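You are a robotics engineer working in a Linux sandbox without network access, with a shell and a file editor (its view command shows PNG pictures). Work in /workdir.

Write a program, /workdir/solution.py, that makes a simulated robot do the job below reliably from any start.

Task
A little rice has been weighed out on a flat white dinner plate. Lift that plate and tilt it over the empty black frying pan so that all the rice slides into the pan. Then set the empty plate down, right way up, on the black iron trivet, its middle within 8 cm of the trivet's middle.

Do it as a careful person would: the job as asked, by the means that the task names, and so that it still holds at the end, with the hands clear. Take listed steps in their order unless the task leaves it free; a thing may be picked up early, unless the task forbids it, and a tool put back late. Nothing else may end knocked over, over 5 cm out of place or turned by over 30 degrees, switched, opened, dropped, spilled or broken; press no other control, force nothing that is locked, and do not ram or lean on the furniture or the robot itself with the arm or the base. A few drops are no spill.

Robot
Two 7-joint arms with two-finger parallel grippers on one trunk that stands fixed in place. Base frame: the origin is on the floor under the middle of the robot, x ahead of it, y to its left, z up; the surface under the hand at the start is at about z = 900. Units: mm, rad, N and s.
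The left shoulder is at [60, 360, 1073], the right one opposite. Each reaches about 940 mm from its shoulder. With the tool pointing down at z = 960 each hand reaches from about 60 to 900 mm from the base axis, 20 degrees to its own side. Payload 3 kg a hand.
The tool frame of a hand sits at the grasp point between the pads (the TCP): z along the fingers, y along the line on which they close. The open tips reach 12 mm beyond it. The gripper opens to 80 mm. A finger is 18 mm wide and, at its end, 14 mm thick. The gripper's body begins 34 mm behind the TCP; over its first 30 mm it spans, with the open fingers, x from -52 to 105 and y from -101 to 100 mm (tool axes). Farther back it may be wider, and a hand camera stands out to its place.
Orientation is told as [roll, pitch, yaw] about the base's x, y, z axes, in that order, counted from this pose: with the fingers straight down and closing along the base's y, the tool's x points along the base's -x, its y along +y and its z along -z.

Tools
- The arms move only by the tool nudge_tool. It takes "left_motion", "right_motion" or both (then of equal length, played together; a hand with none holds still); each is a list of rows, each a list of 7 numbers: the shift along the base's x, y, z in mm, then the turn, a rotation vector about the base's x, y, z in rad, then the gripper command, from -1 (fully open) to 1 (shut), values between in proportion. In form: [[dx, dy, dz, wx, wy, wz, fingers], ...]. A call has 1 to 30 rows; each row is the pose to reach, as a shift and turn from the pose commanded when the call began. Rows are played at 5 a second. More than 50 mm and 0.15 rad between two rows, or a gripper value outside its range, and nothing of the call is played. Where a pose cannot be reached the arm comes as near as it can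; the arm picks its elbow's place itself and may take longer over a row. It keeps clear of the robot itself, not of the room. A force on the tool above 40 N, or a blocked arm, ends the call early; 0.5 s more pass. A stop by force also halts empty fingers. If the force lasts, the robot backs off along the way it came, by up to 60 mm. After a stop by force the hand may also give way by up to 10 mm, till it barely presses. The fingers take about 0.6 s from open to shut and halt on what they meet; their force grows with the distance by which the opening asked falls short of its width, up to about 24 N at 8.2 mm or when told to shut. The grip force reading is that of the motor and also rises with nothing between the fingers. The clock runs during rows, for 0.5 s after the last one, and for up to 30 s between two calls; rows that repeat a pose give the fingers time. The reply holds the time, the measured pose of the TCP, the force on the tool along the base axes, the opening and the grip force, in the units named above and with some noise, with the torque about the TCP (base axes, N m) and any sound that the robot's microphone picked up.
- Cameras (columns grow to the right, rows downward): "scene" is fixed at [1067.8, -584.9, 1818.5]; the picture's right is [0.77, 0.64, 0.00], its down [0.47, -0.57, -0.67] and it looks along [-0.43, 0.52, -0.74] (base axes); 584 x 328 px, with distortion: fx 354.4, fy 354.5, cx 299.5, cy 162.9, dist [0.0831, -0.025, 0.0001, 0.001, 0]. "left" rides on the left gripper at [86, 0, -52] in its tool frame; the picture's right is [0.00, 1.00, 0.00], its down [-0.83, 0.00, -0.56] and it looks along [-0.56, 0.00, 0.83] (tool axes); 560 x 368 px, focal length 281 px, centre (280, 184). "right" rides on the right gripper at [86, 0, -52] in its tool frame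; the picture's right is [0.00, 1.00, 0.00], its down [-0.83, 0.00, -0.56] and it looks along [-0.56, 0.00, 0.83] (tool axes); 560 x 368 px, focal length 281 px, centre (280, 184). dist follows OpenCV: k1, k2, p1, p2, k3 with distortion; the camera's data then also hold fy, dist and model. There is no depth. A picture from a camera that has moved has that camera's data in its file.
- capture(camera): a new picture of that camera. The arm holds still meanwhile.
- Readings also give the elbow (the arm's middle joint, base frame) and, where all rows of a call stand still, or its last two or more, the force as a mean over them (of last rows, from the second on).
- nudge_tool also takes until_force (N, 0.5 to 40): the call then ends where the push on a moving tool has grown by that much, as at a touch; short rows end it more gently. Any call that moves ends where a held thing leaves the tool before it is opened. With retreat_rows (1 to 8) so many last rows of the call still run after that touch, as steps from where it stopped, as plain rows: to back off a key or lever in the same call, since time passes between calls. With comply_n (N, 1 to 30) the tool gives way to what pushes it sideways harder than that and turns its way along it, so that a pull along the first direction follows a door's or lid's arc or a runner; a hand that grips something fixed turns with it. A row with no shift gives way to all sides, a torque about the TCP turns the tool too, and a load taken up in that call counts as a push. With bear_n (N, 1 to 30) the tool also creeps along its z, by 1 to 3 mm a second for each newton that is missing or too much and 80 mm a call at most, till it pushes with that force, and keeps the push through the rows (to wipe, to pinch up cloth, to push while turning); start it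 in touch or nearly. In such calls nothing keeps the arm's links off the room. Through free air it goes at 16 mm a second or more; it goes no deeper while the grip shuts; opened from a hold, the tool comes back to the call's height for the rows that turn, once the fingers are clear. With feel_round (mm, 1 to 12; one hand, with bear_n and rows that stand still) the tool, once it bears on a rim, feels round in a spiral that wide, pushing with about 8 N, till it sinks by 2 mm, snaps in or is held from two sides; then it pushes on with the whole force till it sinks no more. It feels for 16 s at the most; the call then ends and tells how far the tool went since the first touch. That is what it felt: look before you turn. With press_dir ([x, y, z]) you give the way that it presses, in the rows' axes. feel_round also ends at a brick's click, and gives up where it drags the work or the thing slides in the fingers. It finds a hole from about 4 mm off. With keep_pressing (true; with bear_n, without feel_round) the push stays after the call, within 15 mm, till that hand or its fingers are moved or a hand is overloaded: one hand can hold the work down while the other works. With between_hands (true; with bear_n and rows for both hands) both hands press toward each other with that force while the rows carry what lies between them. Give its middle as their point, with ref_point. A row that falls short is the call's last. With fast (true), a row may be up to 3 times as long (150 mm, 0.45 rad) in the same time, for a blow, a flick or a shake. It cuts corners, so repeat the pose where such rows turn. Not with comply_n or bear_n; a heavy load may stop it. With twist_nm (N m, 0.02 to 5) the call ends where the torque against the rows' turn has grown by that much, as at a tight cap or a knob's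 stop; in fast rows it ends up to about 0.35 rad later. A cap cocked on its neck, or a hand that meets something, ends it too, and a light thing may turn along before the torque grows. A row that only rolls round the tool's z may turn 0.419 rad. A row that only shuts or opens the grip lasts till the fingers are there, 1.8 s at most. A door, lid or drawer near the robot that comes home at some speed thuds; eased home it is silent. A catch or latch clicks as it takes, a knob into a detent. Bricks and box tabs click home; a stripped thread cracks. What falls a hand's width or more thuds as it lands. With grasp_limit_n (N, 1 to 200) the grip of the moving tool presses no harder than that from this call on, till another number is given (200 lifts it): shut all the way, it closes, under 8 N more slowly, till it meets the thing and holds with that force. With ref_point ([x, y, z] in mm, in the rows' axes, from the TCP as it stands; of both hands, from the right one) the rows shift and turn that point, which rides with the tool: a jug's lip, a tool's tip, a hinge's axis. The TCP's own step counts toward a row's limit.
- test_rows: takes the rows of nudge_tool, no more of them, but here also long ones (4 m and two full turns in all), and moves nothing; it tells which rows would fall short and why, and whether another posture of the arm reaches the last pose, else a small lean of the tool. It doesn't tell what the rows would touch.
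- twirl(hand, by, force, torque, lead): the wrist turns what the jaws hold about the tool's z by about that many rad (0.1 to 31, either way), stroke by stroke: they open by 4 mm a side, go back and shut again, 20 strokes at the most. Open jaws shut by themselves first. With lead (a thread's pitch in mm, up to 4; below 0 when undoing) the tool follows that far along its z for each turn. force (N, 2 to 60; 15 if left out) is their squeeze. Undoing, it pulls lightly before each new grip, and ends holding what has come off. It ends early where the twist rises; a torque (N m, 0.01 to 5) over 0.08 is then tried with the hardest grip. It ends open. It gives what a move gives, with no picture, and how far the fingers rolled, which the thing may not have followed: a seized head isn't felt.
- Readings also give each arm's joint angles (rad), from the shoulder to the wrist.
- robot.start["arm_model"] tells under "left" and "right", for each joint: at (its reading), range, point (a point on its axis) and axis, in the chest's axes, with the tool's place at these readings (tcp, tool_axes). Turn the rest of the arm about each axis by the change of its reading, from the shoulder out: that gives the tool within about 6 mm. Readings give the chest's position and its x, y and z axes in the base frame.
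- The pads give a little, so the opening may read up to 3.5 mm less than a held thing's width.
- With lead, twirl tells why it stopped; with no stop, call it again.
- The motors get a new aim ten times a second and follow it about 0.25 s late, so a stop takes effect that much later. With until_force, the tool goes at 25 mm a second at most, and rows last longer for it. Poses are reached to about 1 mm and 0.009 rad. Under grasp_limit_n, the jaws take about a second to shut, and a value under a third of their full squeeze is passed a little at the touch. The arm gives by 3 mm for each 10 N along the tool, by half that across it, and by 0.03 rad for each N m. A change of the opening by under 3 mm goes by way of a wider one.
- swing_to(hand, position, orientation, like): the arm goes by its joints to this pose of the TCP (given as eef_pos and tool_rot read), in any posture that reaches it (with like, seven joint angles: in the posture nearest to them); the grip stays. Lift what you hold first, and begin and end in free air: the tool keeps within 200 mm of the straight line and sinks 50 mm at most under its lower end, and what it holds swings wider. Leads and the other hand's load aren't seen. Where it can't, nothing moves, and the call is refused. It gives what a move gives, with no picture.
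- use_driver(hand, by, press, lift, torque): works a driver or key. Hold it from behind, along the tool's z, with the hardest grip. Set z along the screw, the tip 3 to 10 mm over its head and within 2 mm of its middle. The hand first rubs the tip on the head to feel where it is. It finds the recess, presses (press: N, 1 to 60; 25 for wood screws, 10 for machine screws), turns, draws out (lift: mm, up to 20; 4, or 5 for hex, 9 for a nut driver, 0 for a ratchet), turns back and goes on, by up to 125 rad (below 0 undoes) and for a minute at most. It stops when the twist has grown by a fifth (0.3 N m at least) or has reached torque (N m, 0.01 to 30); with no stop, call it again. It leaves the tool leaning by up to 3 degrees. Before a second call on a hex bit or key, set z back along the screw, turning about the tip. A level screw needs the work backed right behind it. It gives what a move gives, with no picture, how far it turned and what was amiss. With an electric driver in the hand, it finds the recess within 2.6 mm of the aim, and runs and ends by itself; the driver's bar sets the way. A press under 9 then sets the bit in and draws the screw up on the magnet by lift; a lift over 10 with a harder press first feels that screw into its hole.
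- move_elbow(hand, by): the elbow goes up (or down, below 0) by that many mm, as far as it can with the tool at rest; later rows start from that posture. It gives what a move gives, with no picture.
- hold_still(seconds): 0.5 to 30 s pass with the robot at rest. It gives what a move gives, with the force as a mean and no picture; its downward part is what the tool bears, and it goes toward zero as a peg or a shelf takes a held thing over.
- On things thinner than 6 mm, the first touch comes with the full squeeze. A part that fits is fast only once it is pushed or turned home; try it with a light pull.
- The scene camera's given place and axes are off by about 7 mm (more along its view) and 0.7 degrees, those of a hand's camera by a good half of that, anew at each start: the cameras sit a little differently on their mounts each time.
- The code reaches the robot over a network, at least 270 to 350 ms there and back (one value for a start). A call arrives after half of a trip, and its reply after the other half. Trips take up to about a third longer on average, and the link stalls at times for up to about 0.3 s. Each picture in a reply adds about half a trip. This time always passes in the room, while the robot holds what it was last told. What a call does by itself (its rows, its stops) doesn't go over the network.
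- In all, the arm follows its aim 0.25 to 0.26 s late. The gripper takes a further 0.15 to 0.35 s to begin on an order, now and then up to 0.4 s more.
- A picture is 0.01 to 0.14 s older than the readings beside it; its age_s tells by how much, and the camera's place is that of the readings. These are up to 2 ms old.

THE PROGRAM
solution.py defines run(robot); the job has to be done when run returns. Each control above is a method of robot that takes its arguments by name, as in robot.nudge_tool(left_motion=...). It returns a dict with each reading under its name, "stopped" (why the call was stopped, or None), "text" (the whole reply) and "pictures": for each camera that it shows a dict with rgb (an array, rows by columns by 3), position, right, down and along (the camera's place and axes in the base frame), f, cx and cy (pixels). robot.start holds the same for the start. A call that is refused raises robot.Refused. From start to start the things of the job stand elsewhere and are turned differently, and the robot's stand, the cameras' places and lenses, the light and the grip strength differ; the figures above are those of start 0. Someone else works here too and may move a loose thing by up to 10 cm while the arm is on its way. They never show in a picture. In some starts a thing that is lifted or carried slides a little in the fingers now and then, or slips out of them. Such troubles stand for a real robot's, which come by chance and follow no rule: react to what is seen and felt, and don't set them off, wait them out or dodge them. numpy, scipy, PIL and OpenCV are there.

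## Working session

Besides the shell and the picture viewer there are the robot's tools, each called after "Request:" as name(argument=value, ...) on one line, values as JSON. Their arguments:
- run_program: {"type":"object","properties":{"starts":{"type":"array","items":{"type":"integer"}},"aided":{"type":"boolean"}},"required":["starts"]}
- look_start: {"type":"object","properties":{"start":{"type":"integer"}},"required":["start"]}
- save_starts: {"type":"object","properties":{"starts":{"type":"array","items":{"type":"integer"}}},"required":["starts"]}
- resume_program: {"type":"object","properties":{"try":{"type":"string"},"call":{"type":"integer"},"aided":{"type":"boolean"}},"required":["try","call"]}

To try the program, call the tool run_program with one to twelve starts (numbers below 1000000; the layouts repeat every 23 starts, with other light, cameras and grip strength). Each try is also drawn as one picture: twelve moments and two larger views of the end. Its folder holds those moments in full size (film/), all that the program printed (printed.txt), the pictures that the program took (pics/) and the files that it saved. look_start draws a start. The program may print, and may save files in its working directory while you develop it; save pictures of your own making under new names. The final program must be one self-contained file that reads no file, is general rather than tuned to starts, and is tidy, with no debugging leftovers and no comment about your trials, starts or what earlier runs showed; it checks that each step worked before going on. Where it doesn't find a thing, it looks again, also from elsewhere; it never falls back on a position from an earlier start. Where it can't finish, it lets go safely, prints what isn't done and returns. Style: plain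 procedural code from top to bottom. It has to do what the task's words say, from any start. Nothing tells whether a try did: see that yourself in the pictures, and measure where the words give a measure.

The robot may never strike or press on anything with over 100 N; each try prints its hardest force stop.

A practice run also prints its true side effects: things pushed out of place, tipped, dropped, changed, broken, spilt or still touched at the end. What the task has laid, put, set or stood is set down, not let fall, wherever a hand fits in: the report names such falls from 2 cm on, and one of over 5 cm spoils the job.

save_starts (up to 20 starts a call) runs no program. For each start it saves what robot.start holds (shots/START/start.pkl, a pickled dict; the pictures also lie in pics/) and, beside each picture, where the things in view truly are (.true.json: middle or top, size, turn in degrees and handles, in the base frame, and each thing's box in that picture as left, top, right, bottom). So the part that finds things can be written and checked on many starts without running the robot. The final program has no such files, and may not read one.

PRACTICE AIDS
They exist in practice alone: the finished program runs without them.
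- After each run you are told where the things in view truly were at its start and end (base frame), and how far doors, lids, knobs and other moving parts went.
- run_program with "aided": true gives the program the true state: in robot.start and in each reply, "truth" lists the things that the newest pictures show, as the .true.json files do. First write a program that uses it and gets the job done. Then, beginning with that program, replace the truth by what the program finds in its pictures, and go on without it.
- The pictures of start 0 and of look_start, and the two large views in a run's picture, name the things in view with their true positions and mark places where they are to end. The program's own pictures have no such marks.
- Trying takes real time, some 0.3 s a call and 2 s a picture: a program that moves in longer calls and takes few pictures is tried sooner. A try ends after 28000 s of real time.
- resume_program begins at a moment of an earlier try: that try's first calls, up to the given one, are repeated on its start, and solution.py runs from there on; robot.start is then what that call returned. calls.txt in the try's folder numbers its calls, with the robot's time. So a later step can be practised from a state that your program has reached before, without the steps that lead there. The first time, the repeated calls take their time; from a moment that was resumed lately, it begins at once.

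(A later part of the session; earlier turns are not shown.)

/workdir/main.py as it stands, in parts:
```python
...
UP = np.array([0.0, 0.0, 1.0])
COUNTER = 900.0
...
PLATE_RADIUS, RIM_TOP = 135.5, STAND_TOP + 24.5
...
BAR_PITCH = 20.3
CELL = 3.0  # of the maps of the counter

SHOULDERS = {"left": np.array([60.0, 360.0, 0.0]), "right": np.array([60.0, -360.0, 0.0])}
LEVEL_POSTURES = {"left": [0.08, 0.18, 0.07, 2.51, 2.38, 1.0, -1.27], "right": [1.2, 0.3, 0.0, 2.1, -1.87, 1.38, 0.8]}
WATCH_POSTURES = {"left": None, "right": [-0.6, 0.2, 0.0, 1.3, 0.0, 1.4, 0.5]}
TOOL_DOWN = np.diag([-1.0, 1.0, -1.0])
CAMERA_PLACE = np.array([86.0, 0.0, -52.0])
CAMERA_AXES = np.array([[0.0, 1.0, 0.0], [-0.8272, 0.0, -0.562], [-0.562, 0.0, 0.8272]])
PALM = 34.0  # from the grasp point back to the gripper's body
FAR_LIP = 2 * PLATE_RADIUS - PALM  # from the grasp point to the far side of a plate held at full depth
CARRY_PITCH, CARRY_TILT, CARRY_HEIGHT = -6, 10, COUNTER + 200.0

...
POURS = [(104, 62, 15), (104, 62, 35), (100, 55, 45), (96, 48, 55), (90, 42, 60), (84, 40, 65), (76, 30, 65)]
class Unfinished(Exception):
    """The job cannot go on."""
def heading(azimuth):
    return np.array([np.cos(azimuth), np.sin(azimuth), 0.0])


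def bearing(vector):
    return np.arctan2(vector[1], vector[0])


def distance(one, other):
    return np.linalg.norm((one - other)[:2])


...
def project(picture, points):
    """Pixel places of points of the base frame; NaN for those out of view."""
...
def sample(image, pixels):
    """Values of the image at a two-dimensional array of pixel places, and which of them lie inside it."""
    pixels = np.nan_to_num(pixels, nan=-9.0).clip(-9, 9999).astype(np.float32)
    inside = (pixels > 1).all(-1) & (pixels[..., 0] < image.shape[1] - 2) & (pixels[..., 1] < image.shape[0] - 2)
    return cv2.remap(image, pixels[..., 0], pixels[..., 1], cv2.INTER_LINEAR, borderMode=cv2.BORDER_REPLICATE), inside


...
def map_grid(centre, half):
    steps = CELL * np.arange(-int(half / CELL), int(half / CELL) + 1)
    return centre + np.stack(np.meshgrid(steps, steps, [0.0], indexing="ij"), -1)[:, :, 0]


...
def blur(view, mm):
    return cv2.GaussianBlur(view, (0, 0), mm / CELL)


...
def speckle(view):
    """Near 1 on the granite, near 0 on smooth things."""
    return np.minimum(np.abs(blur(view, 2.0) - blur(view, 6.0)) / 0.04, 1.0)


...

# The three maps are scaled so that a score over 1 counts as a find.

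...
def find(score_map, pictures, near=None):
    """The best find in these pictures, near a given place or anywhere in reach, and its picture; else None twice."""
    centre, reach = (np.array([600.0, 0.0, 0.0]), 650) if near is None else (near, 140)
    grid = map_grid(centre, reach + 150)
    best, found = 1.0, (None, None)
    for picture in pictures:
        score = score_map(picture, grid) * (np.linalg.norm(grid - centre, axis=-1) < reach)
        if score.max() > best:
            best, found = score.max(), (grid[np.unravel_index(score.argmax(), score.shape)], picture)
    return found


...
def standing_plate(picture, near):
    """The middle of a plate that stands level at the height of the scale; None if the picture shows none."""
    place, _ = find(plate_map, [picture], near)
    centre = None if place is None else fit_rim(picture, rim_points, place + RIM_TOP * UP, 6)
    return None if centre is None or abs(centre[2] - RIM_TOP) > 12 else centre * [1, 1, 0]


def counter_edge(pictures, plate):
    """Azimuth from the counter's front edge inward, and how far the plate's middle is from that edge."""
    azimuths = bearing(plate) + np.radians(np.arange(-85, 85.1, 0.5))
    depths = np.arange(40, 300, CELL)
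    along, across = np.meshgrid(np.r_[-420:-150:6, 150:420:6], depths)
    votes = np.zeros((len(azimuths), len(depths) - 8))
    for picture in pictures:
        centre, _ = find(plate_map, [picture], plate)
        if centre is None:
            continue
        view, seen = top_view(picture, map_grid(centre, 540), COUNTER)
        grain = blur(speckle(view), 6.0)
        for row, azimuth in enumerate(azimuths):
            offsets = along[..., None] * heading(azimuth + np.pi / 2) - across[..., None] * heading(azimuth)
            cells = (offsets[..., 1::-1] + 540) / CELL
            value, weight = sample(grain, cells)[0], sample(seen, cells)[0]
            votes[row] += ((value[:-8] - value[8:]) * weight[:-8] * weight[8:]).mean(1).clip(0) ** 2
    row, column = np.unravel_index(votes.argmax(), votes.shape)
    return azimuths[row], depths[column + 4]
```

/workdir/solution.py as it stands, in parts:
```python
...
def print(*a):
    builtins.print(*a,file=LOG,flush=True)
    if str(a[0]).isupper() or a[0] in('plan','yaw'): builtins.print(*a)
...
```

View /workdir/m0.png

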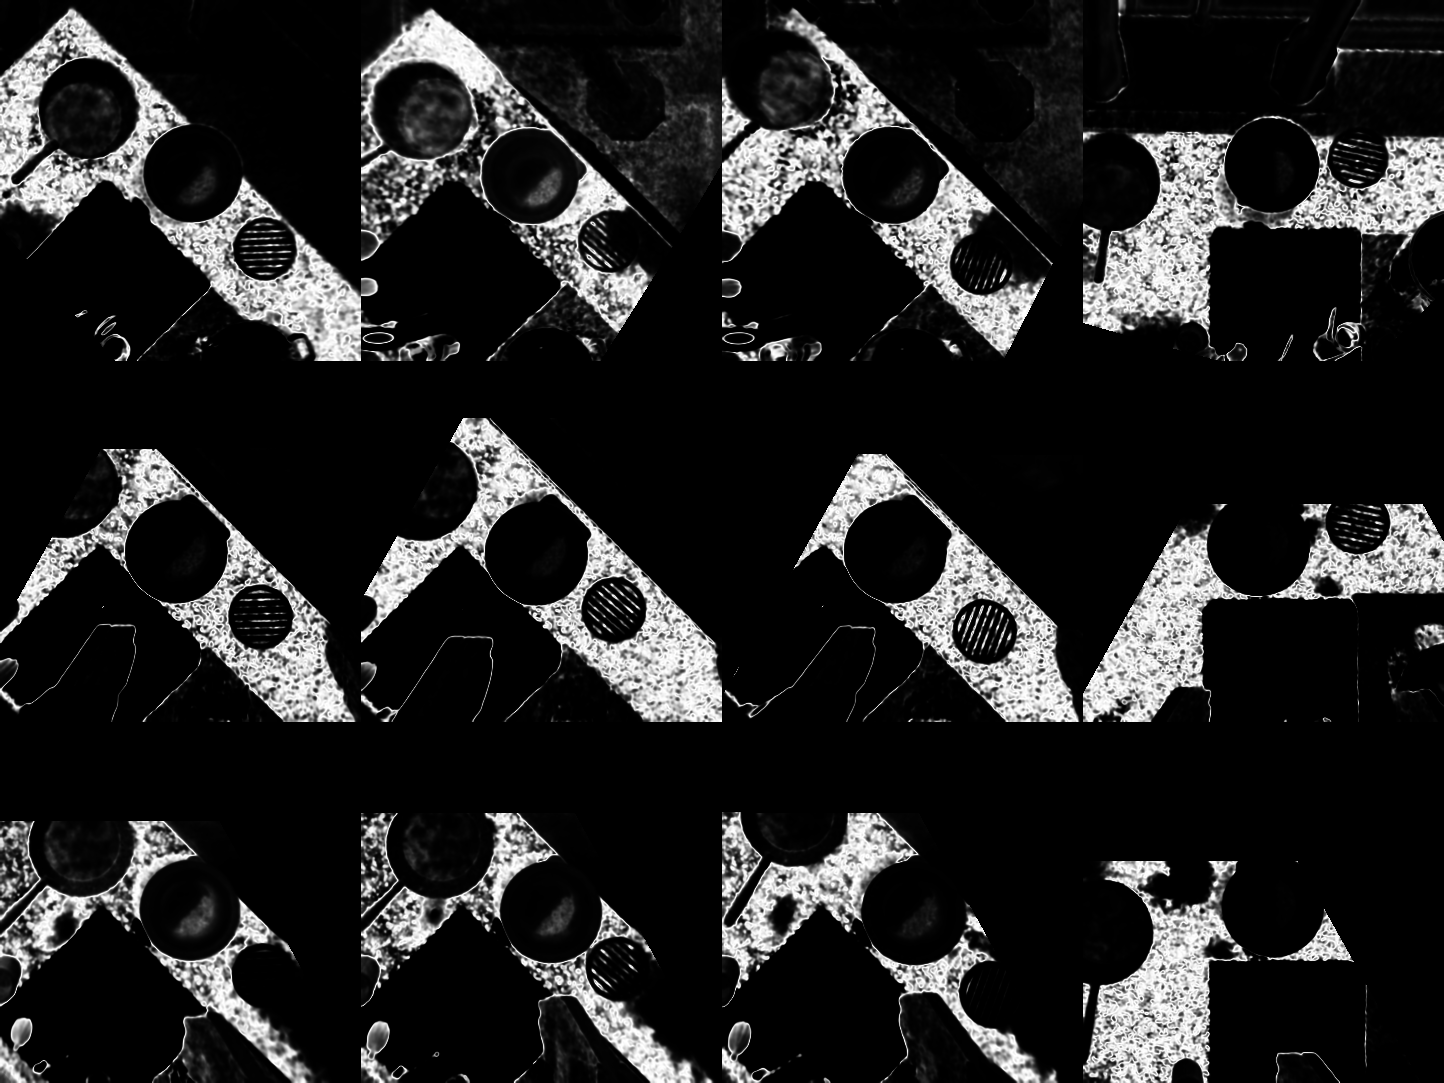

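```bash
cd /workdir && python3 - <<'E'
s=open('main.py').read()
s=s[:s.index('def counter_edge')]
s=s.replace("    best, found = 1.0, (None, None)\n","    best, found = 1.25 if near is None else 1.0, (None, None)\n")
s=s.replace("# The three maps are scaled so that a score over 1 counts as a find.","# The three maps are scaled so that chance likenesses stay under about 1.")
s+='''def granite_view(picture, grid):
    """How much each place has the colour and grain of the stone round the grid's middle, and where it is in view."""
    rgb, seen = sample(np.asarray(picture["rgb"], np.float32), project(picture, grid + COUNTER * UP))
    colour = np.log(blur(rgb, 3.0) + 8)
    tint = colour[..., [0, 2]] - colour[..., [1]]
    grain = blur(speckle(colour[..., 1]), 9.0) * seen
    radius = np.linalg.norm(grid - grid.mean((0, 1)), axis=-1)
    stone = (radius > 160) & (radius < 400) & (grain > 0.5)
    offset = tint - (np.median(tint[stone], 0) if stone.any() else 1.0)
    likeness = np.exp(-0.5 * np.sum(offset ** 2, -1) / 0.05 ** 2) * np.minimum(grain / 0.3, 1.0)
    return likeness.astype(np.float32), seen.astype(np.float32)


def counter_edge(pictures, plate):
    """Azimuth from the counter's front edge inward and the plate's distance from that edge; None if not seen."""
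    azimuths, depths, half = bearing(plate) + np.radians(np.arange(-85, 85.1, 0.5)), np.arange(40, 300, CELL), 540
    along, across = np.meshgrid(np.r_[-480:-150:6, 150:480:6], depths)
    votes = np.zeros((len(azimuths), len(depths) - 4))
    for picture in pictures:
        centre, _ = find(plate_map, [picture], plate)
        if centre is None:
            continue
        granite, seen = granite_view(picture, map_grid(centre, half))
        for row, azimuth in enumerate(azimuths):
            offsets = along[..., None] * heading(azimuth + np.pi / 2) - across[..., None] * heading(azimuth)
            cells = (offsets[..., 1::-1] + half) / CELL
            value, weight = sample(granite, cells)[0], sample(seen, cells)[0]
            votes[row] += ((value[:-4] - value[4:]) * weight[:-4] * weight[4:]).mean(1).clip(0) ** 2
    row, column = np.unravel_index(votes.argmax(), votes.shape)
    return (azimuths[row], depths[column + 2] - EDGE_BLUR) if votes.max() > 0.25 ** 2 else None


def rice_on_plate(picture, hand):
    """Whether dark specks lie on the plate that is carried level; None if its face is not made out."""
    return False


# ---------------------------------------------------------------- moving

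def measured_pose(reply, side):
    turn = Rotation.from_euler("xyz", reply[side + "_tool_rot"]).as_matrix()
    return np.array(reply[side + "_eef_pos"], float), turn @ TOOL_DOWN


def grip_width(hand):
    return hand.reply[hand.side + "_grip_width"]


def holds_plate(hand):
    """The fingers are shut on something and the hand bears its weight."""
    return 0.5 < grip_width(hand) < 25 and hand.reply[hand.side + "_ft_force"][2] < -3.0


def edgewise(azimuth, pitch):
    """Tool axes with the fingers along the azimuth, pitched down, one finger above the other."""
    along = heading(azimuth) * np.cos(np.radians(pitch)) - UP * np.sin(np.radians(pitch))
    right = heading(azimuth - np.pi / 2)
    return np.stack([right, np.cross(along, right), along], 1)


def camera_pose(place, target, down):
    """The pose that puts a hand's camera at this place, looking at the target."""
    along = (target - place) / np.linalg.norm(target - place)
    right = np.cross(down, along)
    right /= np.linalg.norm(right)
    axes = Rotation.from_matrix(np.stack([right, np.cross(along, right), along], 1) @ CAMERA_AXES).as_matrix()
    return place - axes @ CAMERA_PLACE, axes


def swing(robot, hand, pose, posture=None):
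    """Go to a far pose by the joints; False if that cannot be done."""
    options = {} if posture is None else {"like": posture}
    orientation = Rotation.from_matrix(pose[1] @ TOOL_DOWN).as_euler("xyz")
    try:
        hand.reply = robot.swing_to(hand=hand.side, position=pose[0].tolist(), orientation=orientation.tolist(), **options)
    except robot.Refused:
        return False
    arrived = np.linalg.norm(measured_pose(hand.reply, hand.side)[0] - pose[0]) < 10
    hand.pose = pose if arrived else measured_pose(hand.reply, hand.side)
    return arrived


def rows(hand, poses):
    place, axes = hand.pose
    motion = [[*(p - place).tolist(), *Rotation.from_matrix(a @ axes.T).as_rotvec().tolist(), 1.0 - hand.opening / 40.0]
              for p, a in poses]
    return {hand.side + "_motion": motion}


def reachable(robot, hand, poses):
    return "every row is in reach" in robot.test_rows(**rows(hand, poses))["text"]


def play(robot, hand, poses, **options):
    """Play one row for each pose; False if the hand was stopped or fell short."""
    for first in range(0, len(poses), 30):
        batch = poses[first:first + 30]
        hand.reply = robot.nudge_tool(**rows(hand, batch), **options)
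        if hand.reply["stopped"] or "out of reach" in hand.reply["text"]:
            hand.pose = measured_pose(hand.reply, hand.side)
            return False
        hand.pose = batch[-1]
    return True


def move(robot, hand, poses, speed=150, spin=0.45, rest=0, **options):
    """Go through the poses at an even pace (mm/s, rad/s), easing in and out, and rest for some rows."""
    poses = [hand.pose] + poses
    shifts = [b[0] - a[0] for a, b in zip(poses, poses[1:])]
    turns = [Rotation.from_matrix(b[1] @ a[1].T).as_rotvec() for a, b in zip(poses, poses[1:])]
    times = np.cumsum([0] + [max(np.linalg.norm(s) / speed, np.linalg.norm(t) / spin, 1e-6) for s, t in zip(shifts, turns)])
    pace = np.convolve(np.ones(int(np.ceil(times[-1] * 5))), np.ones(3 if speed > 40 else 1))
    path = []
    for time in np.cumsum(pace) / pace.sum() * times[-1]:
        leg = min(np.searchsorted(times, time, "right"), len(shifts)) - 1
        share = (time - times[leg]) / (times[leg + 1] - times[leg])
        path.append((poses[leg][0] + share * shifts[leg], Rotation.from_rotvec(share * turns[leg]).as_matrix() @ poses[leg][1]))
    return play(robot, hand, path + path[-1:] * rest, **options)


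def carry(robot, hand, poses, **options):
    """Move with the plate, and make sure that it is still held."""
    arrived = move(robot, hand, poses, rest=3, **options)
    if not holds_plate(hand):
        raise Unfinished("the plate slipped out of the fingers")
    if not arrived:
        raise Unfinished("the hand with the plate was stopped on its way")


def set_fingers(robot, hand, opening):
    hand.opening = opening
    play(robot, hand, [hand.pose] * 3)


def shifted(pose, shift):
    return pose[0] + shift, pose[1]


def capture(robot, camera):
    return robot.capture(camera=camera)["pictures"][camera]


# ---------------------------------------------------------------- the steps

def survey(robot, hands):
    """Find the three things and the counter's edge, looking from further places till all are seen."""
    pictures = list(robot.start["pictures"].values())
    lookouts = [(side, np.array([x, y * sign, COUNTER + 520]), np.array([x + 120, y * sign, COUNTER]))
                for x, y in ((400, 260), (560, 400), (560, 160)) for side, sign in (("right", -1), ("left", 1))]
    while True:
        plate, pan, trivet = (find(score_map, pictures)[0] for score_map in (plate_map, pan_map, trivet_map))
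        edge = None if plate is None else counter_edge(pictures, plate)
        missing = [name for name, found in (("plate", plate), ("pan", pan), ("trivet", trivet), ("counter's edge", edge))
                   if found is None]
        if not missing:
            return SimpleNamespace(plate=plate, pan=pan, trivet=trivet, azimuth=edge[0], inward=heading(edge[0]),
                                   left=heading(edge[0] + np.pi / 2), plate_depth=edge[1], trims={})
        if not lookouts:
            raise Unfinished("could not find the " + " or the ".join(missing))
        side, place, target = lookouts.pop(0)
        if swing(robot, hands[side], camera_pose(place, target, heading(0.0))):
            pictures.append(capture(robot, side))


def choose_hands(hands, world):
    """The hand that best reaches the plate, the pan and the trivet, and the other one."""
    def strain(side):
        shoulder = SHOULDERS[side]
        return max(distance(world.pan, shoulder) / 830, distance(world.trivet, shoulder) / 1000,
                   distance(world.plate - 330 * world.inward, shoulder) / 660)
    return [hands[side] for side in sorted(hands, key=strain)]


def post_watcher(robot, watcher, world):
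    """Put the free hand where it is out of the way and sees the pan, the plate and the trivet."""
    for spread in (1.0, 0.8, 0.6):
        if watcher.side == "right":
            place = world.pan + spread * 380 * heading(np.radians(-100)) + (COUNTER + 470) * UP
            pose = camera_pose(place, world.pan + (COUNTER + 150) * UP, UP)
        else:
            place = world.plate - 60 * world.inward + spread * 130 * world.left + (COUNTER + 580) * UP
            pose = camera_pose(place, (world.plate + world.pan) / 2 + (COUNTER + 30) * UP, -UP)
        if swing(robot, watcher, pose, WATCH_POSTURES[watcher.side]):
            return
    raise Unfinished("the free hand cannot get out of the way")


def look(robot, cameras, world):
    """New pictures; the cameras that stand still are put right by how they saw the plate."""
    pictures = [dict(capture(robot, camera)) for camera in cameras]
    for camera, picture in zip(cameras, pictures):
        picture["position"] = np.asarray(picture["position"]) + world.trims.get(camera, 0.0)
    return pictures


def viewing_pose(plate, azimuth):
    return plate - 200 * heading(azimuth) + (COUNTER + 180) * UP, edgewise(azimuth, 12)


def approach_plate(robot, hand, watcher, world):
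    """Measure the plate from close by and bring the open fingers before its rim, anew if it is moved meanwhile."""
    cameras = [watcher.side, "scene"]
    for _ in range(5):
        pictures = look(robot, cameras, world)
        before = [find(plate_map, [picture], world.plate)[0] for picture in pictures]
        move(robot, hand, [viewing_pose(world.plate, world.azimuth)])
        plate = standing_plate(capture(robot, hand.side), world.plate)
        if plate is None:
            plate, _ = find(plate_map, look(robot, cameras, world))
            if plate is None:
                break
            world.plate = plate
            continue
        if not world.trims:
            world.edge = world.plate @ world.inward - world.plate_depth
            if distance(plate, world.plate) < 25:
                world.edge = plate @ world.inward - world.plate_depth
        world.plate = plate
        hand.opening = 16
        axes = edgewise(world.azimuth, 12)
        move(robot, hand, [(plate - 114 * world.inward + RIM_TOP * UP - 45 * axes[:, 2], axes)])
        after = [find(plate_map, [picture], plate)[0] for picture in look(robot, cameras, world)]
        seen = [(camera, a, b) for camera, a, b in zip(cameras, before, after) if a is not None and b is not None]
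        if seen and min(distance(a, b) for _, a, b in seen) < 7:
            world.trims = {camera: world.trims.get(camera, 0.0) + plate - a for camera, a, _ in seen}
            return
    raise Unfinished("the plate is not seen standing on the scale")


def take_plate(robot, hand, watcher, world):
    """Draw the plate out over the scale's front by its rim, grip it at full depth and lift it."""
    inward, azimuth = world.inward, world.azimuth
    if not swing(robot, hand, viewing_pose(world.plate, azimuth), LEVEL_POSTURES[hand.side]):
        raise Unfinished("the hand cannot get to the plate")
    for _ in range(4):
        approach_plate(robot, hand, watcher, world)
        before_rim = hand.pose
        at_rim = shifted(before_rim, 45 * before_rim[1][:, 2])
        if move(robot, hand, [at_rim], speed=25, until_force=4):
            set_fingers(robot, hand, 0)
        if hand.opening == 0 and 1.0 < grip_width(hand) < 8:
            # The plate's foot is steered to the left, past the scale's button.
            pull = max(0.0, world.plate @ inward - world.edge - 82) * (0.55 * world.left - inward)
            move(robot, hand, [shifted(at_rim, pull)], speed=40)
            world.plate = world.plate + (hand.pose[0] - at_rim[0]) * [1, 1, 0]
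            set_fingers(robot, hand, 18)
            deep = world.plate - (PLATE_RADIUS - PALM - 6) * inward + (RIM_TOP - 9.3) * UP, edgewise(azimuth, 3)
            move(robot, hand, [shifted(deep, 2 * UP - 17 * inward)], speed=30, spin=0.3)
            move(robot, hand, [deep], speed=15, until_force=6)
            set_fingers(robot, hand, 0)
            grip = hand.pose[0]
            world.plate = (grip + (PLATE_RADIUS - PALM) * inward) * [1, 1, 0]
            move(robot, hand, [(grip + 40 * UP, edgewise(azimuth, -3))], speed=45, rest=3)
            if holds_plate(hand):
                carry(robot, hand, [(grip * [1, 1, 0] + CARRY_HEIGHT * UP, edgewise(azimuth, CARRY_PITCH))])
                return
        set_fingers(robot, hand, 18)
        move(robot, hand, [shifted(hand.pose, -55 * inward)], speed=40)
    raise Unfinished("the fingers got no hold of the plate")


def lip_pose(lip, azimuth, pitch, tilt, height):
    """The pose that has the far side of the plate over the place lip, at this height above the counter."""
    tilt = np.radians(tilt)
    reach = heading(azimuth) * (FAR_LIP * np.cos(tilt) + 6 * np.sin(tilt)) + UP * (6 * np.cos(tilt) - FAR_LIP * np.sin(tilt))
    return lip + (COUNTER + height) * UP - reach, edgewise(azimuth, pitch)


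def tipping_path(lip, azimuth, steepest):
    """From level to hanging. The plate droops in the fingers, the more the nearer it is to level."""
    stages = [(CARRY_PITCH, CARRY_TILT, 165), (5, 27, 105), (25, 41, 65), (45, 49, 42), (55, 51, 40), (65, 56, 38),
              (75, 66, 38), (steepest, steepest - 9, 38)]
    return [lip_pose(lip, azimuth, *stage) for stage in stages]


def plan_pour(robot, hand, pan):
    line = bearing(pan - SHOULDERS[hand.side])
    for steepest, turn, short in POURS:
        azimuth, lip = line - np.radians(turn), pan - short * heading(line - np.radians(turn) / 2)
        shake = (20 if steepest >= 100 else 24.5) * heading(azimuth)
        path = tipping_path(lip, azimuth, steepest)
        extremes = [lip_pose(lip + sign * shake, azimuth, steepest + 1, steepest - 8, 45) for sign in (1, -1)]
        if reachable(robot, hand, path[::2] + extremes):
            return SimpleNamespace(azimuth=azimuth, lip=lip, steepest=steepest, path=path, shake=shake)
    raise Unfinished("the pan is out of reach")


def go_over_pan(robot, hand, watcher, world):
    """Carry the plate level over the pan, following the pan if it has been moved."""
    for _ in range(5):
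        pour = plan_pour(robot, hand, world.pan)
        carry(robot, hand, pour.path[:1], speed=170)
        pictures = look(robot, [watcher.side], world)
        pan, _ = find(pan_map, pictures, world.pan)
        if pan is None:
            pan, _ = find(pan_map, look(robot, [hand.side, "scene"], world), world.pan)
        if pan is None:
            carry(robot, hand, [(world.plate - 100 * world.inward + CARRY_HEIGHT * UP, edgewise(world.azimuth, CARRY_PITCH))])
            pan, _ = find(pan_map, look(robot, [watcher.side, "scene"], world))
            if pan is None:
                break
        if distance(pan, world.pan) < 14:
            if distance(hand.pose[0], pour.path[0][0]) > 1:
                carry(robot, hand, pour.path[:1], speed=170)
            return pour
        world.pan = pan
    raise Unfinished("the pan is not seen any more")


def renew_grip(robot, hand, pan, azimuth):
    """Feel with the lip on the pan's floor how far the plate has slid out; if far, grip it deeper as it stands there."""
    lip = pan - 20 * heading(azimuth)
    for pitch in (84, 76, 68):
        above, floor = (lip_pose(lip, azimuth, pitch, pitch - 9, height) for height in (44, 12))
        if reachable(robot, hand, [above, (above[0], edgewise(azimuth, pitch + 13)), floor]):
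            break
    else:
        return
    carry(robot, hand, [above])
    move(robot, hand, [floor], speed=15, until_force=3)
    slid = 10 + hand.pose[0][2] - floor[0][2]
    if hand.reply["stopped"] and grip_width(hand) > 0.5 and 10 < slid < 36:
        place, axes = hand.pose
        steeper = edgewise(azimuth, pitch + 13)
        set_fingers(robot, hand, 17)
        move(robot, hand, [(place, steeper)], speed=40)
        move(robot, hand, [(place + (slid + 2) * axes[:, 2], steeper)], speed=15, until_force=4)
        move(robot, hand, [(hand.pose[0], axes)], speed=40)
        set_fingers(robot, hand, 0)
    carry(robot, hand, [shifted(hand.pose, (above[0][2] - hand.pose[0][2]) * UP)])


def pour_rice(robot, hand, watcher, world):
    """Tip the plate till it hangs in the pan, shake off what clings, level it and see that it is empty."""
    for _ in range(3):
        pour = go_over_pan(robot, hand, watcher, world)
        carry(robot, hand, pour.path[1:4], spin=0.4)
        carry(robot, hand, pour.path[4:], spin=0.25)
        hanging = hand.pose
        play(robot, hand, [shifted(hanging, pour.shake), shifted(hanging, -pour.shake)] * 3 + [hanging] * 2)
        upright = min(pour.steepest, 94)
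        carry(robot, hand, [lip_pose(pour.lip, pour.azimuth, upright, upright - 9, 40)])
        if grip_width(hand) < SHALLOW_WIDTH:
            renew_grip(robot, hand, world.pan, pour.azimuth)
        rising = [(65, 56, 60), (45, 45, 85), (20, 32, 120), (CARRY_PITCH, CARRY_TILT, 165)]
        carry(robot, hand, [lip_pose(pour.lip, pour.azimuth, *stage) for stage in rising], speed=170, spin=0.5)
        if not rice_on_plate(capture(robot, watcher.side), hand):
            return True
    return False


def plan_landing(robot, hand, world, target, margin):
    """Azimuth and grasp point that lay the plate nearest the target with the gripper's body before the counter's edge."""
    for turn in np.radians([0, 15, -15, 30, -30, 40]):
        azimuth = world.azimuth + turn
        grip = target - 106 * heading(azimuth) + (RIM_TOP - 8.5) * UP
        body = grip @ world.inward - PALM * np.cos(turn) + 31 * abs(np.sin(turn))
        excess = max(0.0, body + margin - world.edge)
        grip = grip - excess * world.inward
        landed = grip, edgewise(azimuth, 8)
        path = [(grip + 150 * UP, edgewise(azimuth, CARRY_PITCH)), landed, shifted(landed, 8 * UP - 45 * heading(azimuth))]
        if excess < 62 and reachable(robot, hand, path):
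            return azimuth, grip
    return None


def land_plate(robot, hand, azimuth, grip):
    """Lower the plate by feel and let go once it stands; False, and up again, if it does not come to stand."""
    carry(robot, hand, [(grip + 80 * UP, edgewise(azimuth, -3))])
    way = [(grip + 50 * UP, edgewise(azimuth, -3)), (grip + 14 * UP, edgewise(azimuth, 6))]
    if move(robot, hand, way, speed=25, until_force=8):
        move(robot, hand, [(grip - 6 * UP, edgewise(azimuth, 8))], speed=10, until_force=5)
    if not hand.reply["stopped"] or hand.pose[0][2] > grip[2] + 15:
        carry(robot, hand, [(grip + 150 * UP, edgewise(azimuth, CARRY_PITCH))], speed=80)
        return False
    set_fingers(robot, hand, 18)
    move(robot, hand, [shifted(hand.pose, 2 * UP - 48 * hand.pose[1][:, 2])], speed=40)
    move(robot, hand, [shifted(hand.pose, 140 * UP - 30 * heading(azimuth))])
    return True


def set_on_trivet(robot, hand, watcher, world):
    """Carry the plate over the trivet, following the trivet if it has been moved, and set it down."""
    cameras = [hand.side, watcher.side, "scene"]
    station = world.plate - 100 * world.inward + CARRY_HEIGHT * UP, edgewise(world.azimuth, CARRY_PITCH)
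    carry(robot, hand, [station], speed=170, spin=0.5)
    trivet, _ = find(trivet_map, look(robot, cameras, world), world.trivet)
    world.trivet = world.trivet if trivet is None else trivet
    margin = 6
    for _ in range(6):
        landing = plan_landing(robot, hand, world, world.trivet, margin)
        if landing is None:
            raise Unfinished("the trivet is out of reach")
        azimuth, grip = landing
        carry(robot, hand, [(grip + 150 * UP, edgewise(azimuth, CARRY_PITCH))], speed=170)
        trivet, _ = find(trivet_map, look(robot, cameras, world), world.trivet)
        if trivet is not None and distance(trivet, world.trivet) > 22:
            world.trivet = trivet
        elif land_plate(robot, hand, azimuth, grip):
            world.plate = (grip + 106 * heading(azimuth)) * [1, 1, 0]
            return
        else:
            margin += 10
    raise Unfinished("the plate does not come to stand on the trivet")


def check_plate(robot, hand, watcher, world):
    """See that the plate stands level over the trivet."""
    for camera in (hand.side, watcher.side, "scene"):
        plate = standing_plate(look(robot, [camera], world)[0], world.plate)
        if plate is not None:
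            if distance(plate, world.trivet) > 75:
                raise Unfinished("the plate stands beside the trivet's middle")
            return
    raise Unfinished("the plate is not seen standing on the trivet")


def let_go(robot, hand, world):
    """Put a plate that is still held back on the scale; else just open the fingers and draw back."""
    if holds_plate(hand):
        try:
            carry(robot, hand, [shifted(hand.pose, 100 * UP)])
            grip = world.plate - 106 * world.inward + (RIM_TOP - 8.5) * UP
            carry(robot, hand, [(grip + 170 * UP, edgewise(world.azimuth, CARRY_PITCH))])
            if land_plate(robot, hand, world.azimuth, grip):
                return
        except Unfinished:
            pass
    if holds_plate(hand):
        print("The plate could not be set down safely and is still in the hand.")
    elif hand.opening == 0:
        set_fingers(robot, hand, 30)
        move(robot, hand, [shifted(hand.pose, -50 * hand.pose[1][:, 2])], speed=40, until_force=10)


def run(robot):
    hands = {side: SimpleNamespace(side=side, pose=measured_pose(robot.start, side), opening=80, reply=robot.start)
             for side in SHOULDERS}
    undone, hand, world = ["pouring the rice into the pan", "setting the plate on the trivet"], None, None
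    try:
        world = survey(robot, hands)
        hand, watcher = choose_hands(hands, world)
        post_watcher(robot, watcher, world)
        take_plate(robot, hand, watcher, world)
        if not pour_rice(robot, hand, watcher, world):
            print("Some rice seems to cling to the plate still.")
        undone.pop(0)
        set_on_trivet(robot, hand, watcher, world)
        check_plate(robot, hand, watcher, world)
        print("Done: the rice is poured and the plate stands on the trivet.")
    except Unfinished as trouble:
        if hand is not None:
            let_go(robot, hand, world)
        print(f"Not done: {' and '.join(undone)}, because {trouble}.")
'''
s=s.replace("CELL = 3.0  # of the maps of the counter\n","CELL = 3.0  # of the maps of the counter\nEDGE_BLUR = 5.0  # the stone's colour bleeds this far past its edge\n")
s=s.replace("CARRY_PITCH, CARRY_TILT, CARRY_HEIGHT =","SHALLOW_WIDTH = 3.0  # a hanging plate that feels thinner than this is held by little more than its rim\nCARRY_PITCH, CARRY_TILT, CARRY_HEIGHT =")
open('main.py','w').write(s)
E
cat > spy.py <<'E'


# ======== practice harness ========
import builtins, pickle, time as _time, traceback
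np.set_printoptions(precision=1, suppress=True, linewidth=200)
_LOG = open('log.txt', 'w')
_K = {}
_N = [0]
def _log(*a): builtins.print(*a, file=_LOG, flush=True)
def _truth(r):
    for t in r.get('truth', []) or []:
        c = np.array(t.get('centre', t.get('top')), float); c[2] = 0
        if t['name'] == 'frying pan': c = c - 88 * heading(np.radians(t['yaw']))
        if t['name'] in ('frying pan', 'trivet', 'kitchen scale') and t['name'] in _K and np.linalg.norm(c - _K[t['name']]) > 3:
            _log('MOVED', t['name'], c - _K[t['name']]); builtins.print('MOVED', t['name'], c - _K[t['name']])
        _K[t['name']] = c
def _rep(tag, r, h):
    p, R = measured_pose(r, h); pit = np.degrees(np.arctan2(-R[2, 2], -R[2, 1]))
    s = f"{_N[0]:3d} {tag:16s} t{r['clock']:5.1f} {p.round()} pit{pit:4.0f} Fz{r[h+'_ft_force'][2]:5.1f} T{(np.array(r[h+'_ft_torque'])@R)[0]:5.2f} w{r[h+'_grip_width']:4.1f} f{r[h+'_gripper_force']:3.0f}"
    for t in r.get('truth', []) or []:
        if t['name'] == 'dinner plate':
            d = (np.array(t['centre']) - p) @ R
            s += f" | tilt{t['tilt']:3.0f} dist{np.linalg.norm(d):6.1f} side{d[0]:3.0f}"
    extra = [l[:110] for l in r['text'].split('\n') if not l.startswith(('left_', 'right_', 'chest', 'clock')) and 'allow a turn' not in l and 'mean' not in l]
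    _log(s, *extra); _truth(r)
class _Spy:
    def __init__(s, robot): s.r = robot; s.start = robot.start; s.Refused = robot.Refused
    def _who(s): return [f.name for f in traceback.extract_stack() if f.name not in ('play', 'move', 'carry', 'set_fingers', 'swing', '_who', 'nudge_tool', 'swing_to', 'wrapped')][-1][:16]
    def nudge_tool(s, **k):
        _N[0] += 1; r = s.r.nudge_tool(**k); _rep(s._who(), r, 'left' if 'left_motion' in k else 'right'); return r
    def swing_to(s, **k):
        _N[0] += 1
        try: r = s.r.swing_to(**k)
        except s.Refused as e: _log('REFUSED', k, e); builtins.print('REFUSED', k['hand']); raise
        _rep('swing', r, k['hand']); _log('      joints', np.array(r[k['hand'] + '_joint angles'])); return r
    def test_rows(s, **k):
        _N[0] += 1; r = s.r.test_rows(**k)
        if 'every row is in reach' not in r['text']: _log('      test:', r['text'][:160].replace('\n', ' '))
        return r
    def capture(s, **k):
        _N[0] += 1; r = s.r.capture(**k); r['pictures'][k['camera']]['tag'] = f"{_N[0]:03d}_{k['camera']}"; _truth(r); return r
def _wrap(name, tell):
    f = globals()[name]
    def wrapped(*a, **k):
        out = f(*a, **k); tell(a, out); return out
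    globals()[name] = wrapped
_NAMES = {'plate_map': 'dinner plate', 'pan_map': 'frying pan', 'trivet_map': 'trivet'}
def _err(name, p): return '' if p is None or name not in _K else f'err{(p - _K[name])[:2]}'
_wrap('find', lambda a, o: _log('      find', a[0].__name__, [p.get('tag', '0') for p in a[1]], None if o[0] is None else (o[0][:2], o[1].get('tag')), _err(_NAMES[a[0].__name__], o[0])))
_wrap('standing_plate', lambda a, o: _log('      standing', o, _err('dinner plate', o)))
_wrap('counter_edge', lambda a, o: _log('      edge', o and (round(np.degrees(o[0]), 1), o[1])))
_wrap('plan_pour', lambda a, o: (_log('      POUR', o.steepest), builtins.print('pour', o.steepest, end='; ')))
_wrap('plan_landing', lambda a, o: _log('      LANDING', o and (round(np.degrees(o[0])), o[1]), 'edge', round(a[2].edge - _K0.get('plate', np.zeros(3)) @ a[2].inward)))
_wrap('renew_grip', lambda a, o: builtins.print('renew', end='; '))
def _rice(a, o):
    pickle.dump((dict(a[0]), a[1].pose), open(f'rice_{a[0]["tag"]}.pkl', 'wb')); _log('      RICE', o); builtins.print('rice', o, end='; ')
_wrap('rice_on_plate', _rice)
_K0 = {}
_run = run
def run(robot):
    _truth(robot.start); _K0['plate'] = _K.get('dinner plate', np.zeros(3))
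    try: _run(_Spy(robot))
    except Exception: _log(traceback.format_exc()); raise
E
cat main.py spy.py > solution.py && python3 -c "import main" && wc main.py
```

```text
  665  4136 32060 main.py
```

Request:
run_program(starts=[13,14], aided=true)

```text
start 13: the program ran to its end; ended at 103 s after 54 calls; force stops 0; side effects: none; picture: runs/014_start13/film.png
truly, at the start (base frame, mm): dinner plate middle [663.0, 115.0, 930.0], turned -135.0 degrees; frying pan middle [446.0, -290.0, 943.0], turned -62.0 degrees; trivet top [857.0, 311.0, 918.0], turned -19.0 degrees; kitchen scale middle [651.0, 127.0, 909.0], turned -135.0 degrees
truly, at the end (base frame, mm): dinner plate middle [858.0, 304.0, 930.0], turned -135.0 degrees; frying pan middle [446.0, -290.0, 943.0], turned -62.0 degrees; trivet top [857.0, 311.0, 918.0], turned -19.0 degrees; trivet middle [857.0, 311.0, 909.0], turned -19.0 degrees; kitchen scale middle [651.0, 127.0, 909.0], turned -135.0 degrees
truly, parts that move: kitchen scale tare button slides from 0 (shut) to 2 (open) mm: -0 at the start, -0 to -0 on the way, -0 at the end; left crockery cupboard door turns from 0 (shut) to 108 (open) degrees: 0 at the start, 0 to 0 on the way, 0 at the end
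pour 104; pour 104; rice False; Done: the rice is poured and the plate stands on the trivet.

start 14: the program ran to its end; ended at 92 s after 43 calls; force stops 0; side effects: none; picture: runs/014_start14/film.png
truly, at the start (base frame, mm): dinner plate middle [663.0, 115.0, 930.0], turned -135.0 degrees; frying pan middle [502.0, -247.0, 943.0], turned -33.0 degrees; trivet top [897.0, 322.0, 918.0], turned -145.0 degrees; chilli middle [785.0, -106.0, 939.0], turned 25.0 degrees; kitchen scale middle [651.0, 127.0, 909.0], turned -135.0 degrees
truly, at the end (base frame, mm): dinner plate middle [883.0, 338.0, 930.0], turned -135.0 degrees; frying pan middle [502.0, -247.0, 943.0], turned -33.0 degrees; trivet top [897.0, 322.0, 918.0], turned -145.0 degrees; trivet middle [897.0, 322.0, 909.0], turned -145.0 degrees; kitchen scale middle [651.0, 127.0, 909.0], turned -135.0 degrees
truly, parts that move: kitchen scale tare button slides from 0 (shut) to 2 (open) mm: -0 at the start, -0 to -0 on the way, -0 at the end; left crockery cupboard door turns from 0 (shut) to 108 (open) degrees: 0 at the start, 0 to 0 on the way, 0 at the end
pour 104; rice False; Done: the rice is poured and the plate stands on the trivet.
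```

```bash
cd /workdir && cat runs/014_start13/log.txt; echo; cat runs/014_start14/log.txt
```

```text
      find plate_map ['0', '0', '0'] (array([660., 114.]), None) err[-3. -1.]
      find pan_map ['0', '0', '0'] (array([ 393., -219.]), None) err[-11.7  -6.7]
      find trivet_map ['0', '0', '0'] (array([852., 309.]), None) err[-5. -2.]
      find plate_map ['0'] (array([651., 102.]), None) err[-12. -13.]
      find plate_map ['0'] (array([660., 114.]), None) err[-3. -1.]
      find plate_map ['0'] (array([666., 117.]), None) err[3. 2.]
      edge (np.float64(-45.2), np.float64(134.0))
  1 swing            t  7.8 [ 344. -498. 1343.] pit  90 Fz  0.1 T-0.01 w80.0 f  0 | tilt  0 dist 805.6 side-524
      joints [ 0.3 -0.8 -0.5  1.9 -0.1  1.9 -1.5]
  2 swing            t 11.5 [ 519.  256. 1080.] pit  12 Fz  0.6 T 0.02 w80.2 f  0 | tilt  0 dist 251.3 side -3
      joints [ 0.  -0.4  0.   2.7  2.   0.9 -0.9]
      find plate_map ['003_right'] (array([669., 108.]), '003_right') err[ 6. -7.]
      find plate_map ['004_scene'] (array([651., 102.]), '004_scene') err[-12. -13.]
  5 approach_plate   t 13.8 [ 519.  256. 1080.] pit  12 Fz -0.8 T 0.01 w80.2 f  0 | tilt  0 dist 251.1 side -3
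      find plate_map ['006_left'] (array([669., 117.]), '006_left') err[6. 2.]
      standing [670.1 115.2   0. ] err[7.1 0.2]
  7 approach_plate   t 16.5 [559. 227. 953.] pit  12 Fz  0.1 T-0.06 w16.3 f  0 | tilt  0 dist 154.1 side  5
      find plate_map ['008_right'] (array([667.1, 109.2]), '008_right') err[ 4.1 -5.8]
      find plate_map ['009_scene'] (array([652.1, 100.2]), '009_scene') err[-10.9 -14.8]
 10 take_plate       t 20.0 [589. 197. 943.] pit  12 Fz  0.4 T 0.00 w16.3 f  0 | tilt  0 dist 110.8 side  5
 11 take_plate       t 21.6 [589. 197. 942.] pit  12 Fz  0.1 T-0.08 w 3.1 f 20 | tilt  1 dist 112.1 side  5
 12 take_plate       t 24.0 [574. 253. 942.] pit  12 Fz  0.6 T-0.01 w 3.1 f 20 | tilt  1 dist 111.7 side  5
 13 take_plate       t 25.8 [574. 253. 943.] pit  12 Fz  0.6 T 0.04 w18.7 f  0 | tilt  0 dist 112.0 side  5
 14 take_plate       t 27.2 [575. 252. 935.] pit   3 Fz -1.4 T 0.05 w18.7 f  0 | tilt  0 dist 110.0 side  5
 15 take_plate       t 29.0 [582. 245. 934.] pit   3 Fz  0.8 T 0.03 w18.7 f  0 | tilt  0 dist 100.3 side  7 stopped in row 5 (left hand): the force on the tool changed by as much as was asked; the commanded pose now li
 16 take_plate       t 30.8 [582. 245. 934.] pit   4 Fz  1.0 T-0.47 w 9.5 f 20 | tilt  0 dist 100.6 side  7
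 17 take_plate       t 33.6 [582. 245. 974.] pit  -3 Fz -5.8 T-0.66 w10.7 f 20 | tilt 11 dist 108.5 side  6
 18 take_plate       t 36.4 [ 582.  245. 1099.] pit  -6 Fz -6.7 T-0.65 w11.8 f 20 | tilt  9 dist 108.5 side  6
      POUR 104
 20 go_over_pan      t 41.5 [ 518.   -4. 1100.] pit  -6 Fz -5.9 T-0.68 w11.7 f 20 | tilt 10 dist 108.6 side  6
      find pan_map ['021_right'] (array([ 408., -210.]), '021_right') err[3.3 2.3]
      POUR 104
 23 go_over_pan      t 44.2 [ 526.    7. 1099.] pit  -6 Fz -6.0 T-0.65 w11.7 f 20 | tilt 10 dist 108.5 side  6
      find pan_map ['024_right'] (array([ 408., -210.]), '024_right') err[3.3 2.3]
 25 pour_rice        t 48.9 [ 489.  -56. 1117.] pit  45 Fz -6.7 T-0.41 w 8.4 f 20 | tilt 53 dist 109.5 side  7
 26 pour_rice        t 54.9 [ 399. -208. 1173.] pit 104 Fz -6.7 T 0.08 w 3.2 f 20 | tilt 91 dist 110.9 side  5
 27 pour_rice        t 57.4 [ 402. -209. 1176.] pit 104 Fz -6.1 T 0.09 w 3.0 f 20 | tilt 91 dist 112.5 side  5
 28 pour_rice        t 59.6 [ 420. -172. 1176.] pit  94 Fz -5.7 T-0.00 w 3.0 f 20 | tilt 82 dist 112.9 side  5
 29 pour_rice        t 65.1 [ 527.    7. 1100.] pit  -6 Fz -6.2 T-0.64 w11.0 f 20 | tilt 10 dist 114.6 side  5
      RICE False
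 31 set_on_trivet    t 70.2 [ 583.  243. 1099.] pit  -6 Fz -4.6 T-0.66 w11.4 f 20 | tilt 11 dist 115.0 side  5
      find trivet_map ['032_left', '033_right', '034_scene'] (array([864., 306.]), '034_scene') err[ 7. -5.]
      LANDING (-45, array([788.4, 382.1, 934. ])) edge -129
 36 set_on_trivet    t 75.6 [ 788.  384. 1082.] pit  -6 Fz -5.8 T-0.66 w11.5 f 20 | tilt 11 dist 114.9 side  5
      find trivet_map ['037_left', '038_right', '039_scene'] (array([864., 306.]), '039_scene') err[ 7. -5.]
 40 land_plate       t 79.6 [ 788.  383. 1013.] pit  -3 Fz -5.6 T-0.66 w11.5 f 20 | tilt 14 dist 114.9 side  5
 41 land_plate       t 81.4 [ 789.  381. 1003.] pit  -3 Fz -2.9 T-0.71 w11.8 f 20 | tilt 14 dist 115.1 side  5 stopped in row 5 (left hand): the force on the tool changed by as much as was asked; the commanded pose now li
 42 land_plate       t 84.3 [ 788.  383. 1083.] pit  -6 Fz -6.3 T-0.65 w11.8 f 20 | tilt 12 dist 114.4 side  5
      LANDING (-45, array([781.4, 389.2, 934. ])) edge -129
 44 set_on_trivet    t 86.6 [ 781.  391. 1083.] pit  -6 Fz -6.2 T-0.71 w11.8 f 20 | tilt 12 dist 115.0 side  5
      find trivet_map ['045_left', '046_right', '047_scene'] (array([864., 306.]), '047_scene') err[ 7. -5.]
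 48 land_plate       t 90.7 [ 779.  391. 1013.] pit  -3 Fz -6.0 T-0.68 w11.9 f 20 | tilt 15 dist 114.7 side  6
 49 land_plate       t 94.2 [781. 389. 947.] pit   6 Fz -3.8 T-0.33 w 4.0 f 20 | tilt  3 dist 115.8 side  5
 50 land_plate       t 96.4 [780. 390. 939.] pit   7 Fz -2.4 T-0.34 w 2.9 f 20 | tilt  0 dist 116.0 side  5 stopped in row 7 (left hand): the force on the tool changed by as much as was asked; the commanded pose now li
 51 land_plate       t 98.2 [780. 390. 939.] pit   7 Fz  0.2 T 0.01 w17.9 f  0 | tilt  0 dist 116.0 side  5
 52 land_plate       t100.4 [746. 424. 947.] pit   7 Fz  0.5 T 0.02 w17.9 f  0 | tilt  0 dist 164.7 side  4
 53 land_plate       t102.6 [ 726.  445. 1087.] pit   7 Fz  0.4 T 0.01 w17.9 f  0 | tilt  0 dist 249.3 side  4
      find plate_map ['054_left'] (array([865.1, 305. ]), '054_left') err[7.1 1. ]
      standing [865.4 304.7   0. ] err[7.4 0.7]

      find plate_map ['0', '0', '0'] (array([666., 114.]), None) err[ 3. -1.]
      find pan_map ['0', '0', '0'] (array([ 438., -210.]), None) err[  9.8 -10.9]
      find trivet_map ['0', '0', '0'] (array([900., 324.]), None) err[3. 2.]
      find plate_map ['0'] (array([669., 102.]), None) err[  6. -13.]
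      find plate_map ['0'] (array([666., 117.]), None) err[3. 2.]
      find plate_map ['0'] (array([666., 114.]), None) err[ 3. -1.]
      edge (np.float64(-44.8), np.float64(137.0))
  1 swing            t  7.2 [ 388. -489. 1344.] pit  90 Fz -0.6 T 0.02 w80.1 f  0 | tilt  0 dist 782.0 side-505
      joints [ 0.4 -0.7 -0.6  1.9 -0.1  1.8 -1.5]
  2 swing            t 11.0 [ 524.  255. 1080.] pit  12 Fz -0.1 T 0.02 w80.1 f  0 | tilt  0 dist 247.7 side  1
      joints [ 0.  -0.4  0.   2.7  2.1  0.9 -0.9]
      find plate_map ['003_right'] (array([660., 123.]), '003_right') err[-3.  8.]
      find plate_map ['004_scene'] (array([669., 102.]), '004_scene') err[  6. -13.]
  5 approach_plate   t 13.7 [ 524.  255. 1080.] pit  12 Fz -1.1 T 0.04 w80.1 f  0 | tilt  0 dist 247.6 side  0
      find plate_map ['006_left'] (array([669., 117.]), '006_left') err[6. 2.]
      standing [661.8 116.1   0. ] err[-1.2  1.1]
  7 approach_plate   t 16.6 [550. 227. 952.] pit  12 Fz  0.6 T-0.05 w16.4 f  0 | tilt  0 dist 160.1 side  0
      find plate_map ['008_right'] (array([661.8, 122.1]), '008_right') err[-1.2  7.1]
      find plate_map ['009_scene'] (array([670.8, 101.1]), '009_scene') err[  7.8 -13.9]
 10 take_plate       t 20.3 [580. 196. 943.] pit  12 Fz  0.2 T-0.04 w16.4 f  0 | tilt  0 dist 116.5 side -1
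 11 take_plate       t 22.1 [580. 196. 942.] pit  12 Fz -1.0 T-0.01 w 2.6 f 33 | tilt  1 dist 117.2 side  0
 12 take_plate       t 24.6 [563. 255. 942.] pit  12 Fz -0.5 T 0.01 w 2.6 f 33 | tilt  1 dist 117.3 side  0
 13 take_plate       t 26.4 [563. 255. 942.] pit  12 Fz -0.2 T-0.01 w18.7 f  0 | tilt  0 dist 116.7 side -1
 14 take_plate       t 27.9 [564. 255. 936.] pit   3 Fz  0.0 T-0.02 w18.7 f  0 | tilt  0 dist 115.2 side  0
 15 take_plate       t 30.0 [576. 244. 933.] pit   3 Fz  0.4 T 0.01 w18.7 f  0 | tilt  0 dist  99.2 side  1
 16 take_plate       t 31.9 [576. 244. 932.] pit   4 Fz  0.0 T-0.52 w 8.0 f 33 | tilt  5 dist 100.3 side  1
 17 take_plate       t 34.7 [576. 244. 973.] pit  -3 Fz -6.3 T-0.65 w 8.0 f 33 | tilt 11 dist 100.1 side  1
 18 take_plate       t 37.6 [ 576.  243. 1101.] pit  -6 Fz -5.6 T-0.59 w 8.0 f 33 | tilt 14 dist 100.5 side  1
      POUR 104
 20 go_over_pan      t 42.9 [ 549.   12. 1099.] pit  -6 Fz -7.5 T-0.64 w 5.4 f 33 | tilt  9 dist 106.9 side -0
      find pan_map ['021_right'] (array([ 429., -201.]), '021_right') err[ 0.8 -1.9]
 22 pour_rice        t 47.7 [ 514.  -54. 1117.] pit  45 Fz -7.3 T-0.51 w 3.6 f 33 | tilt 37 dist 108.0 side -0
 23 pour_rice        t 53.8 [ 430. -208. 1175.] pit 104 Fz -5.4 T 0.08 w 3.0 f 33 | tilt 92 dist 107.5 side -0
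 24 pour_rice        t 56.3 [ 430. -210. 1174.] pit 104 Fz -6.2 T 0.08 w 2.9 f 33 | tilt 91 dist 109.0 side -0
 25 pour_rice        t 58.6 [ 450. -172. 1175.] pit  94 Fz -6.1 T 0.00 w 3.2 f 33 | tilt 83 dist 109.5 side -0
 26 pour_rice        t 64.2 [ 550.   12. 1100.] pit  -6 Fz -6.7 T-0.64 w 5.6 f 33 | tilt  7 dist 109.6 side -0
      RICE False
 28 set_on_trivet    t 69.1 [ 578.  242. 1100.] pit  -6 Fz -5.6 T-0.65 w 5.4 f 33 | tilt  6 dist 108.7 side  0
      find trivet_map ['029_left', '030_right', '031_scene'] (array([897., 324.]), '031_scene') err[0. 2.]
      LANDING (-45, array([805.1, 415.2, 934. ])) edge -139
 33 set_on_trivet    t 74.9 [ 806.  417. 1084.] pit  -6 Fz -6.3 T-0.69 w 6.7 f 33 | tilt  4 dist 108.9 side  0
      find trivet_map ['034_left', '035_right', '036_scene'] (array([897., 324.]), '036_scene') err[0. 2.]
 37 land_plate       t 79.2 [ 806.  415. 1014.] pit  -3 Fz -6.4 T-0.68 w 6.7 f 33 | tilt  1 dist 109.4 side  0
 38 land_plate       t 82.8 [805. 415. 948.] pit   6 Fz -5.9 T-0.57 w 4.8 f 33 | tilt  3 dist 109.3 side -1
 39 land_plate       t 85.4 [805. 416. 938.] pit   7 Fz -1.0 T-0.49 w 3.5 f 33 | tilt  1 dist 109.4 side -0 stopped in row 8 (left hand): the force on the tool changed by as much as was asked; the commanded pose now li
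 40 land_plate       t 87.2 [805. 415. 937.] pit   7 Fz  0.3 T-0.01 w18.3 f  0 | tilt  0 dist 109.8 side -0
 41 land_plate       t 89.5 [771. 448. 945.] pit   7 Fz  1.2 T 0.03 w18.3 f  0 | tilt  0 dist 157.7 side -0
 42 land_plate       t 91.7 [ 750.  471. 1085.] pit   7 Fz -0.7 T-0.01 w18.3 f  0 | tilt  0 dist 243.5 side  1
      find plate_map ['043_left'] (array([886.3, 340.5]), '043_left') err[3.3 2.5]
      standing [880.7 339.8   0. ] err[-2.3  1.8]
```

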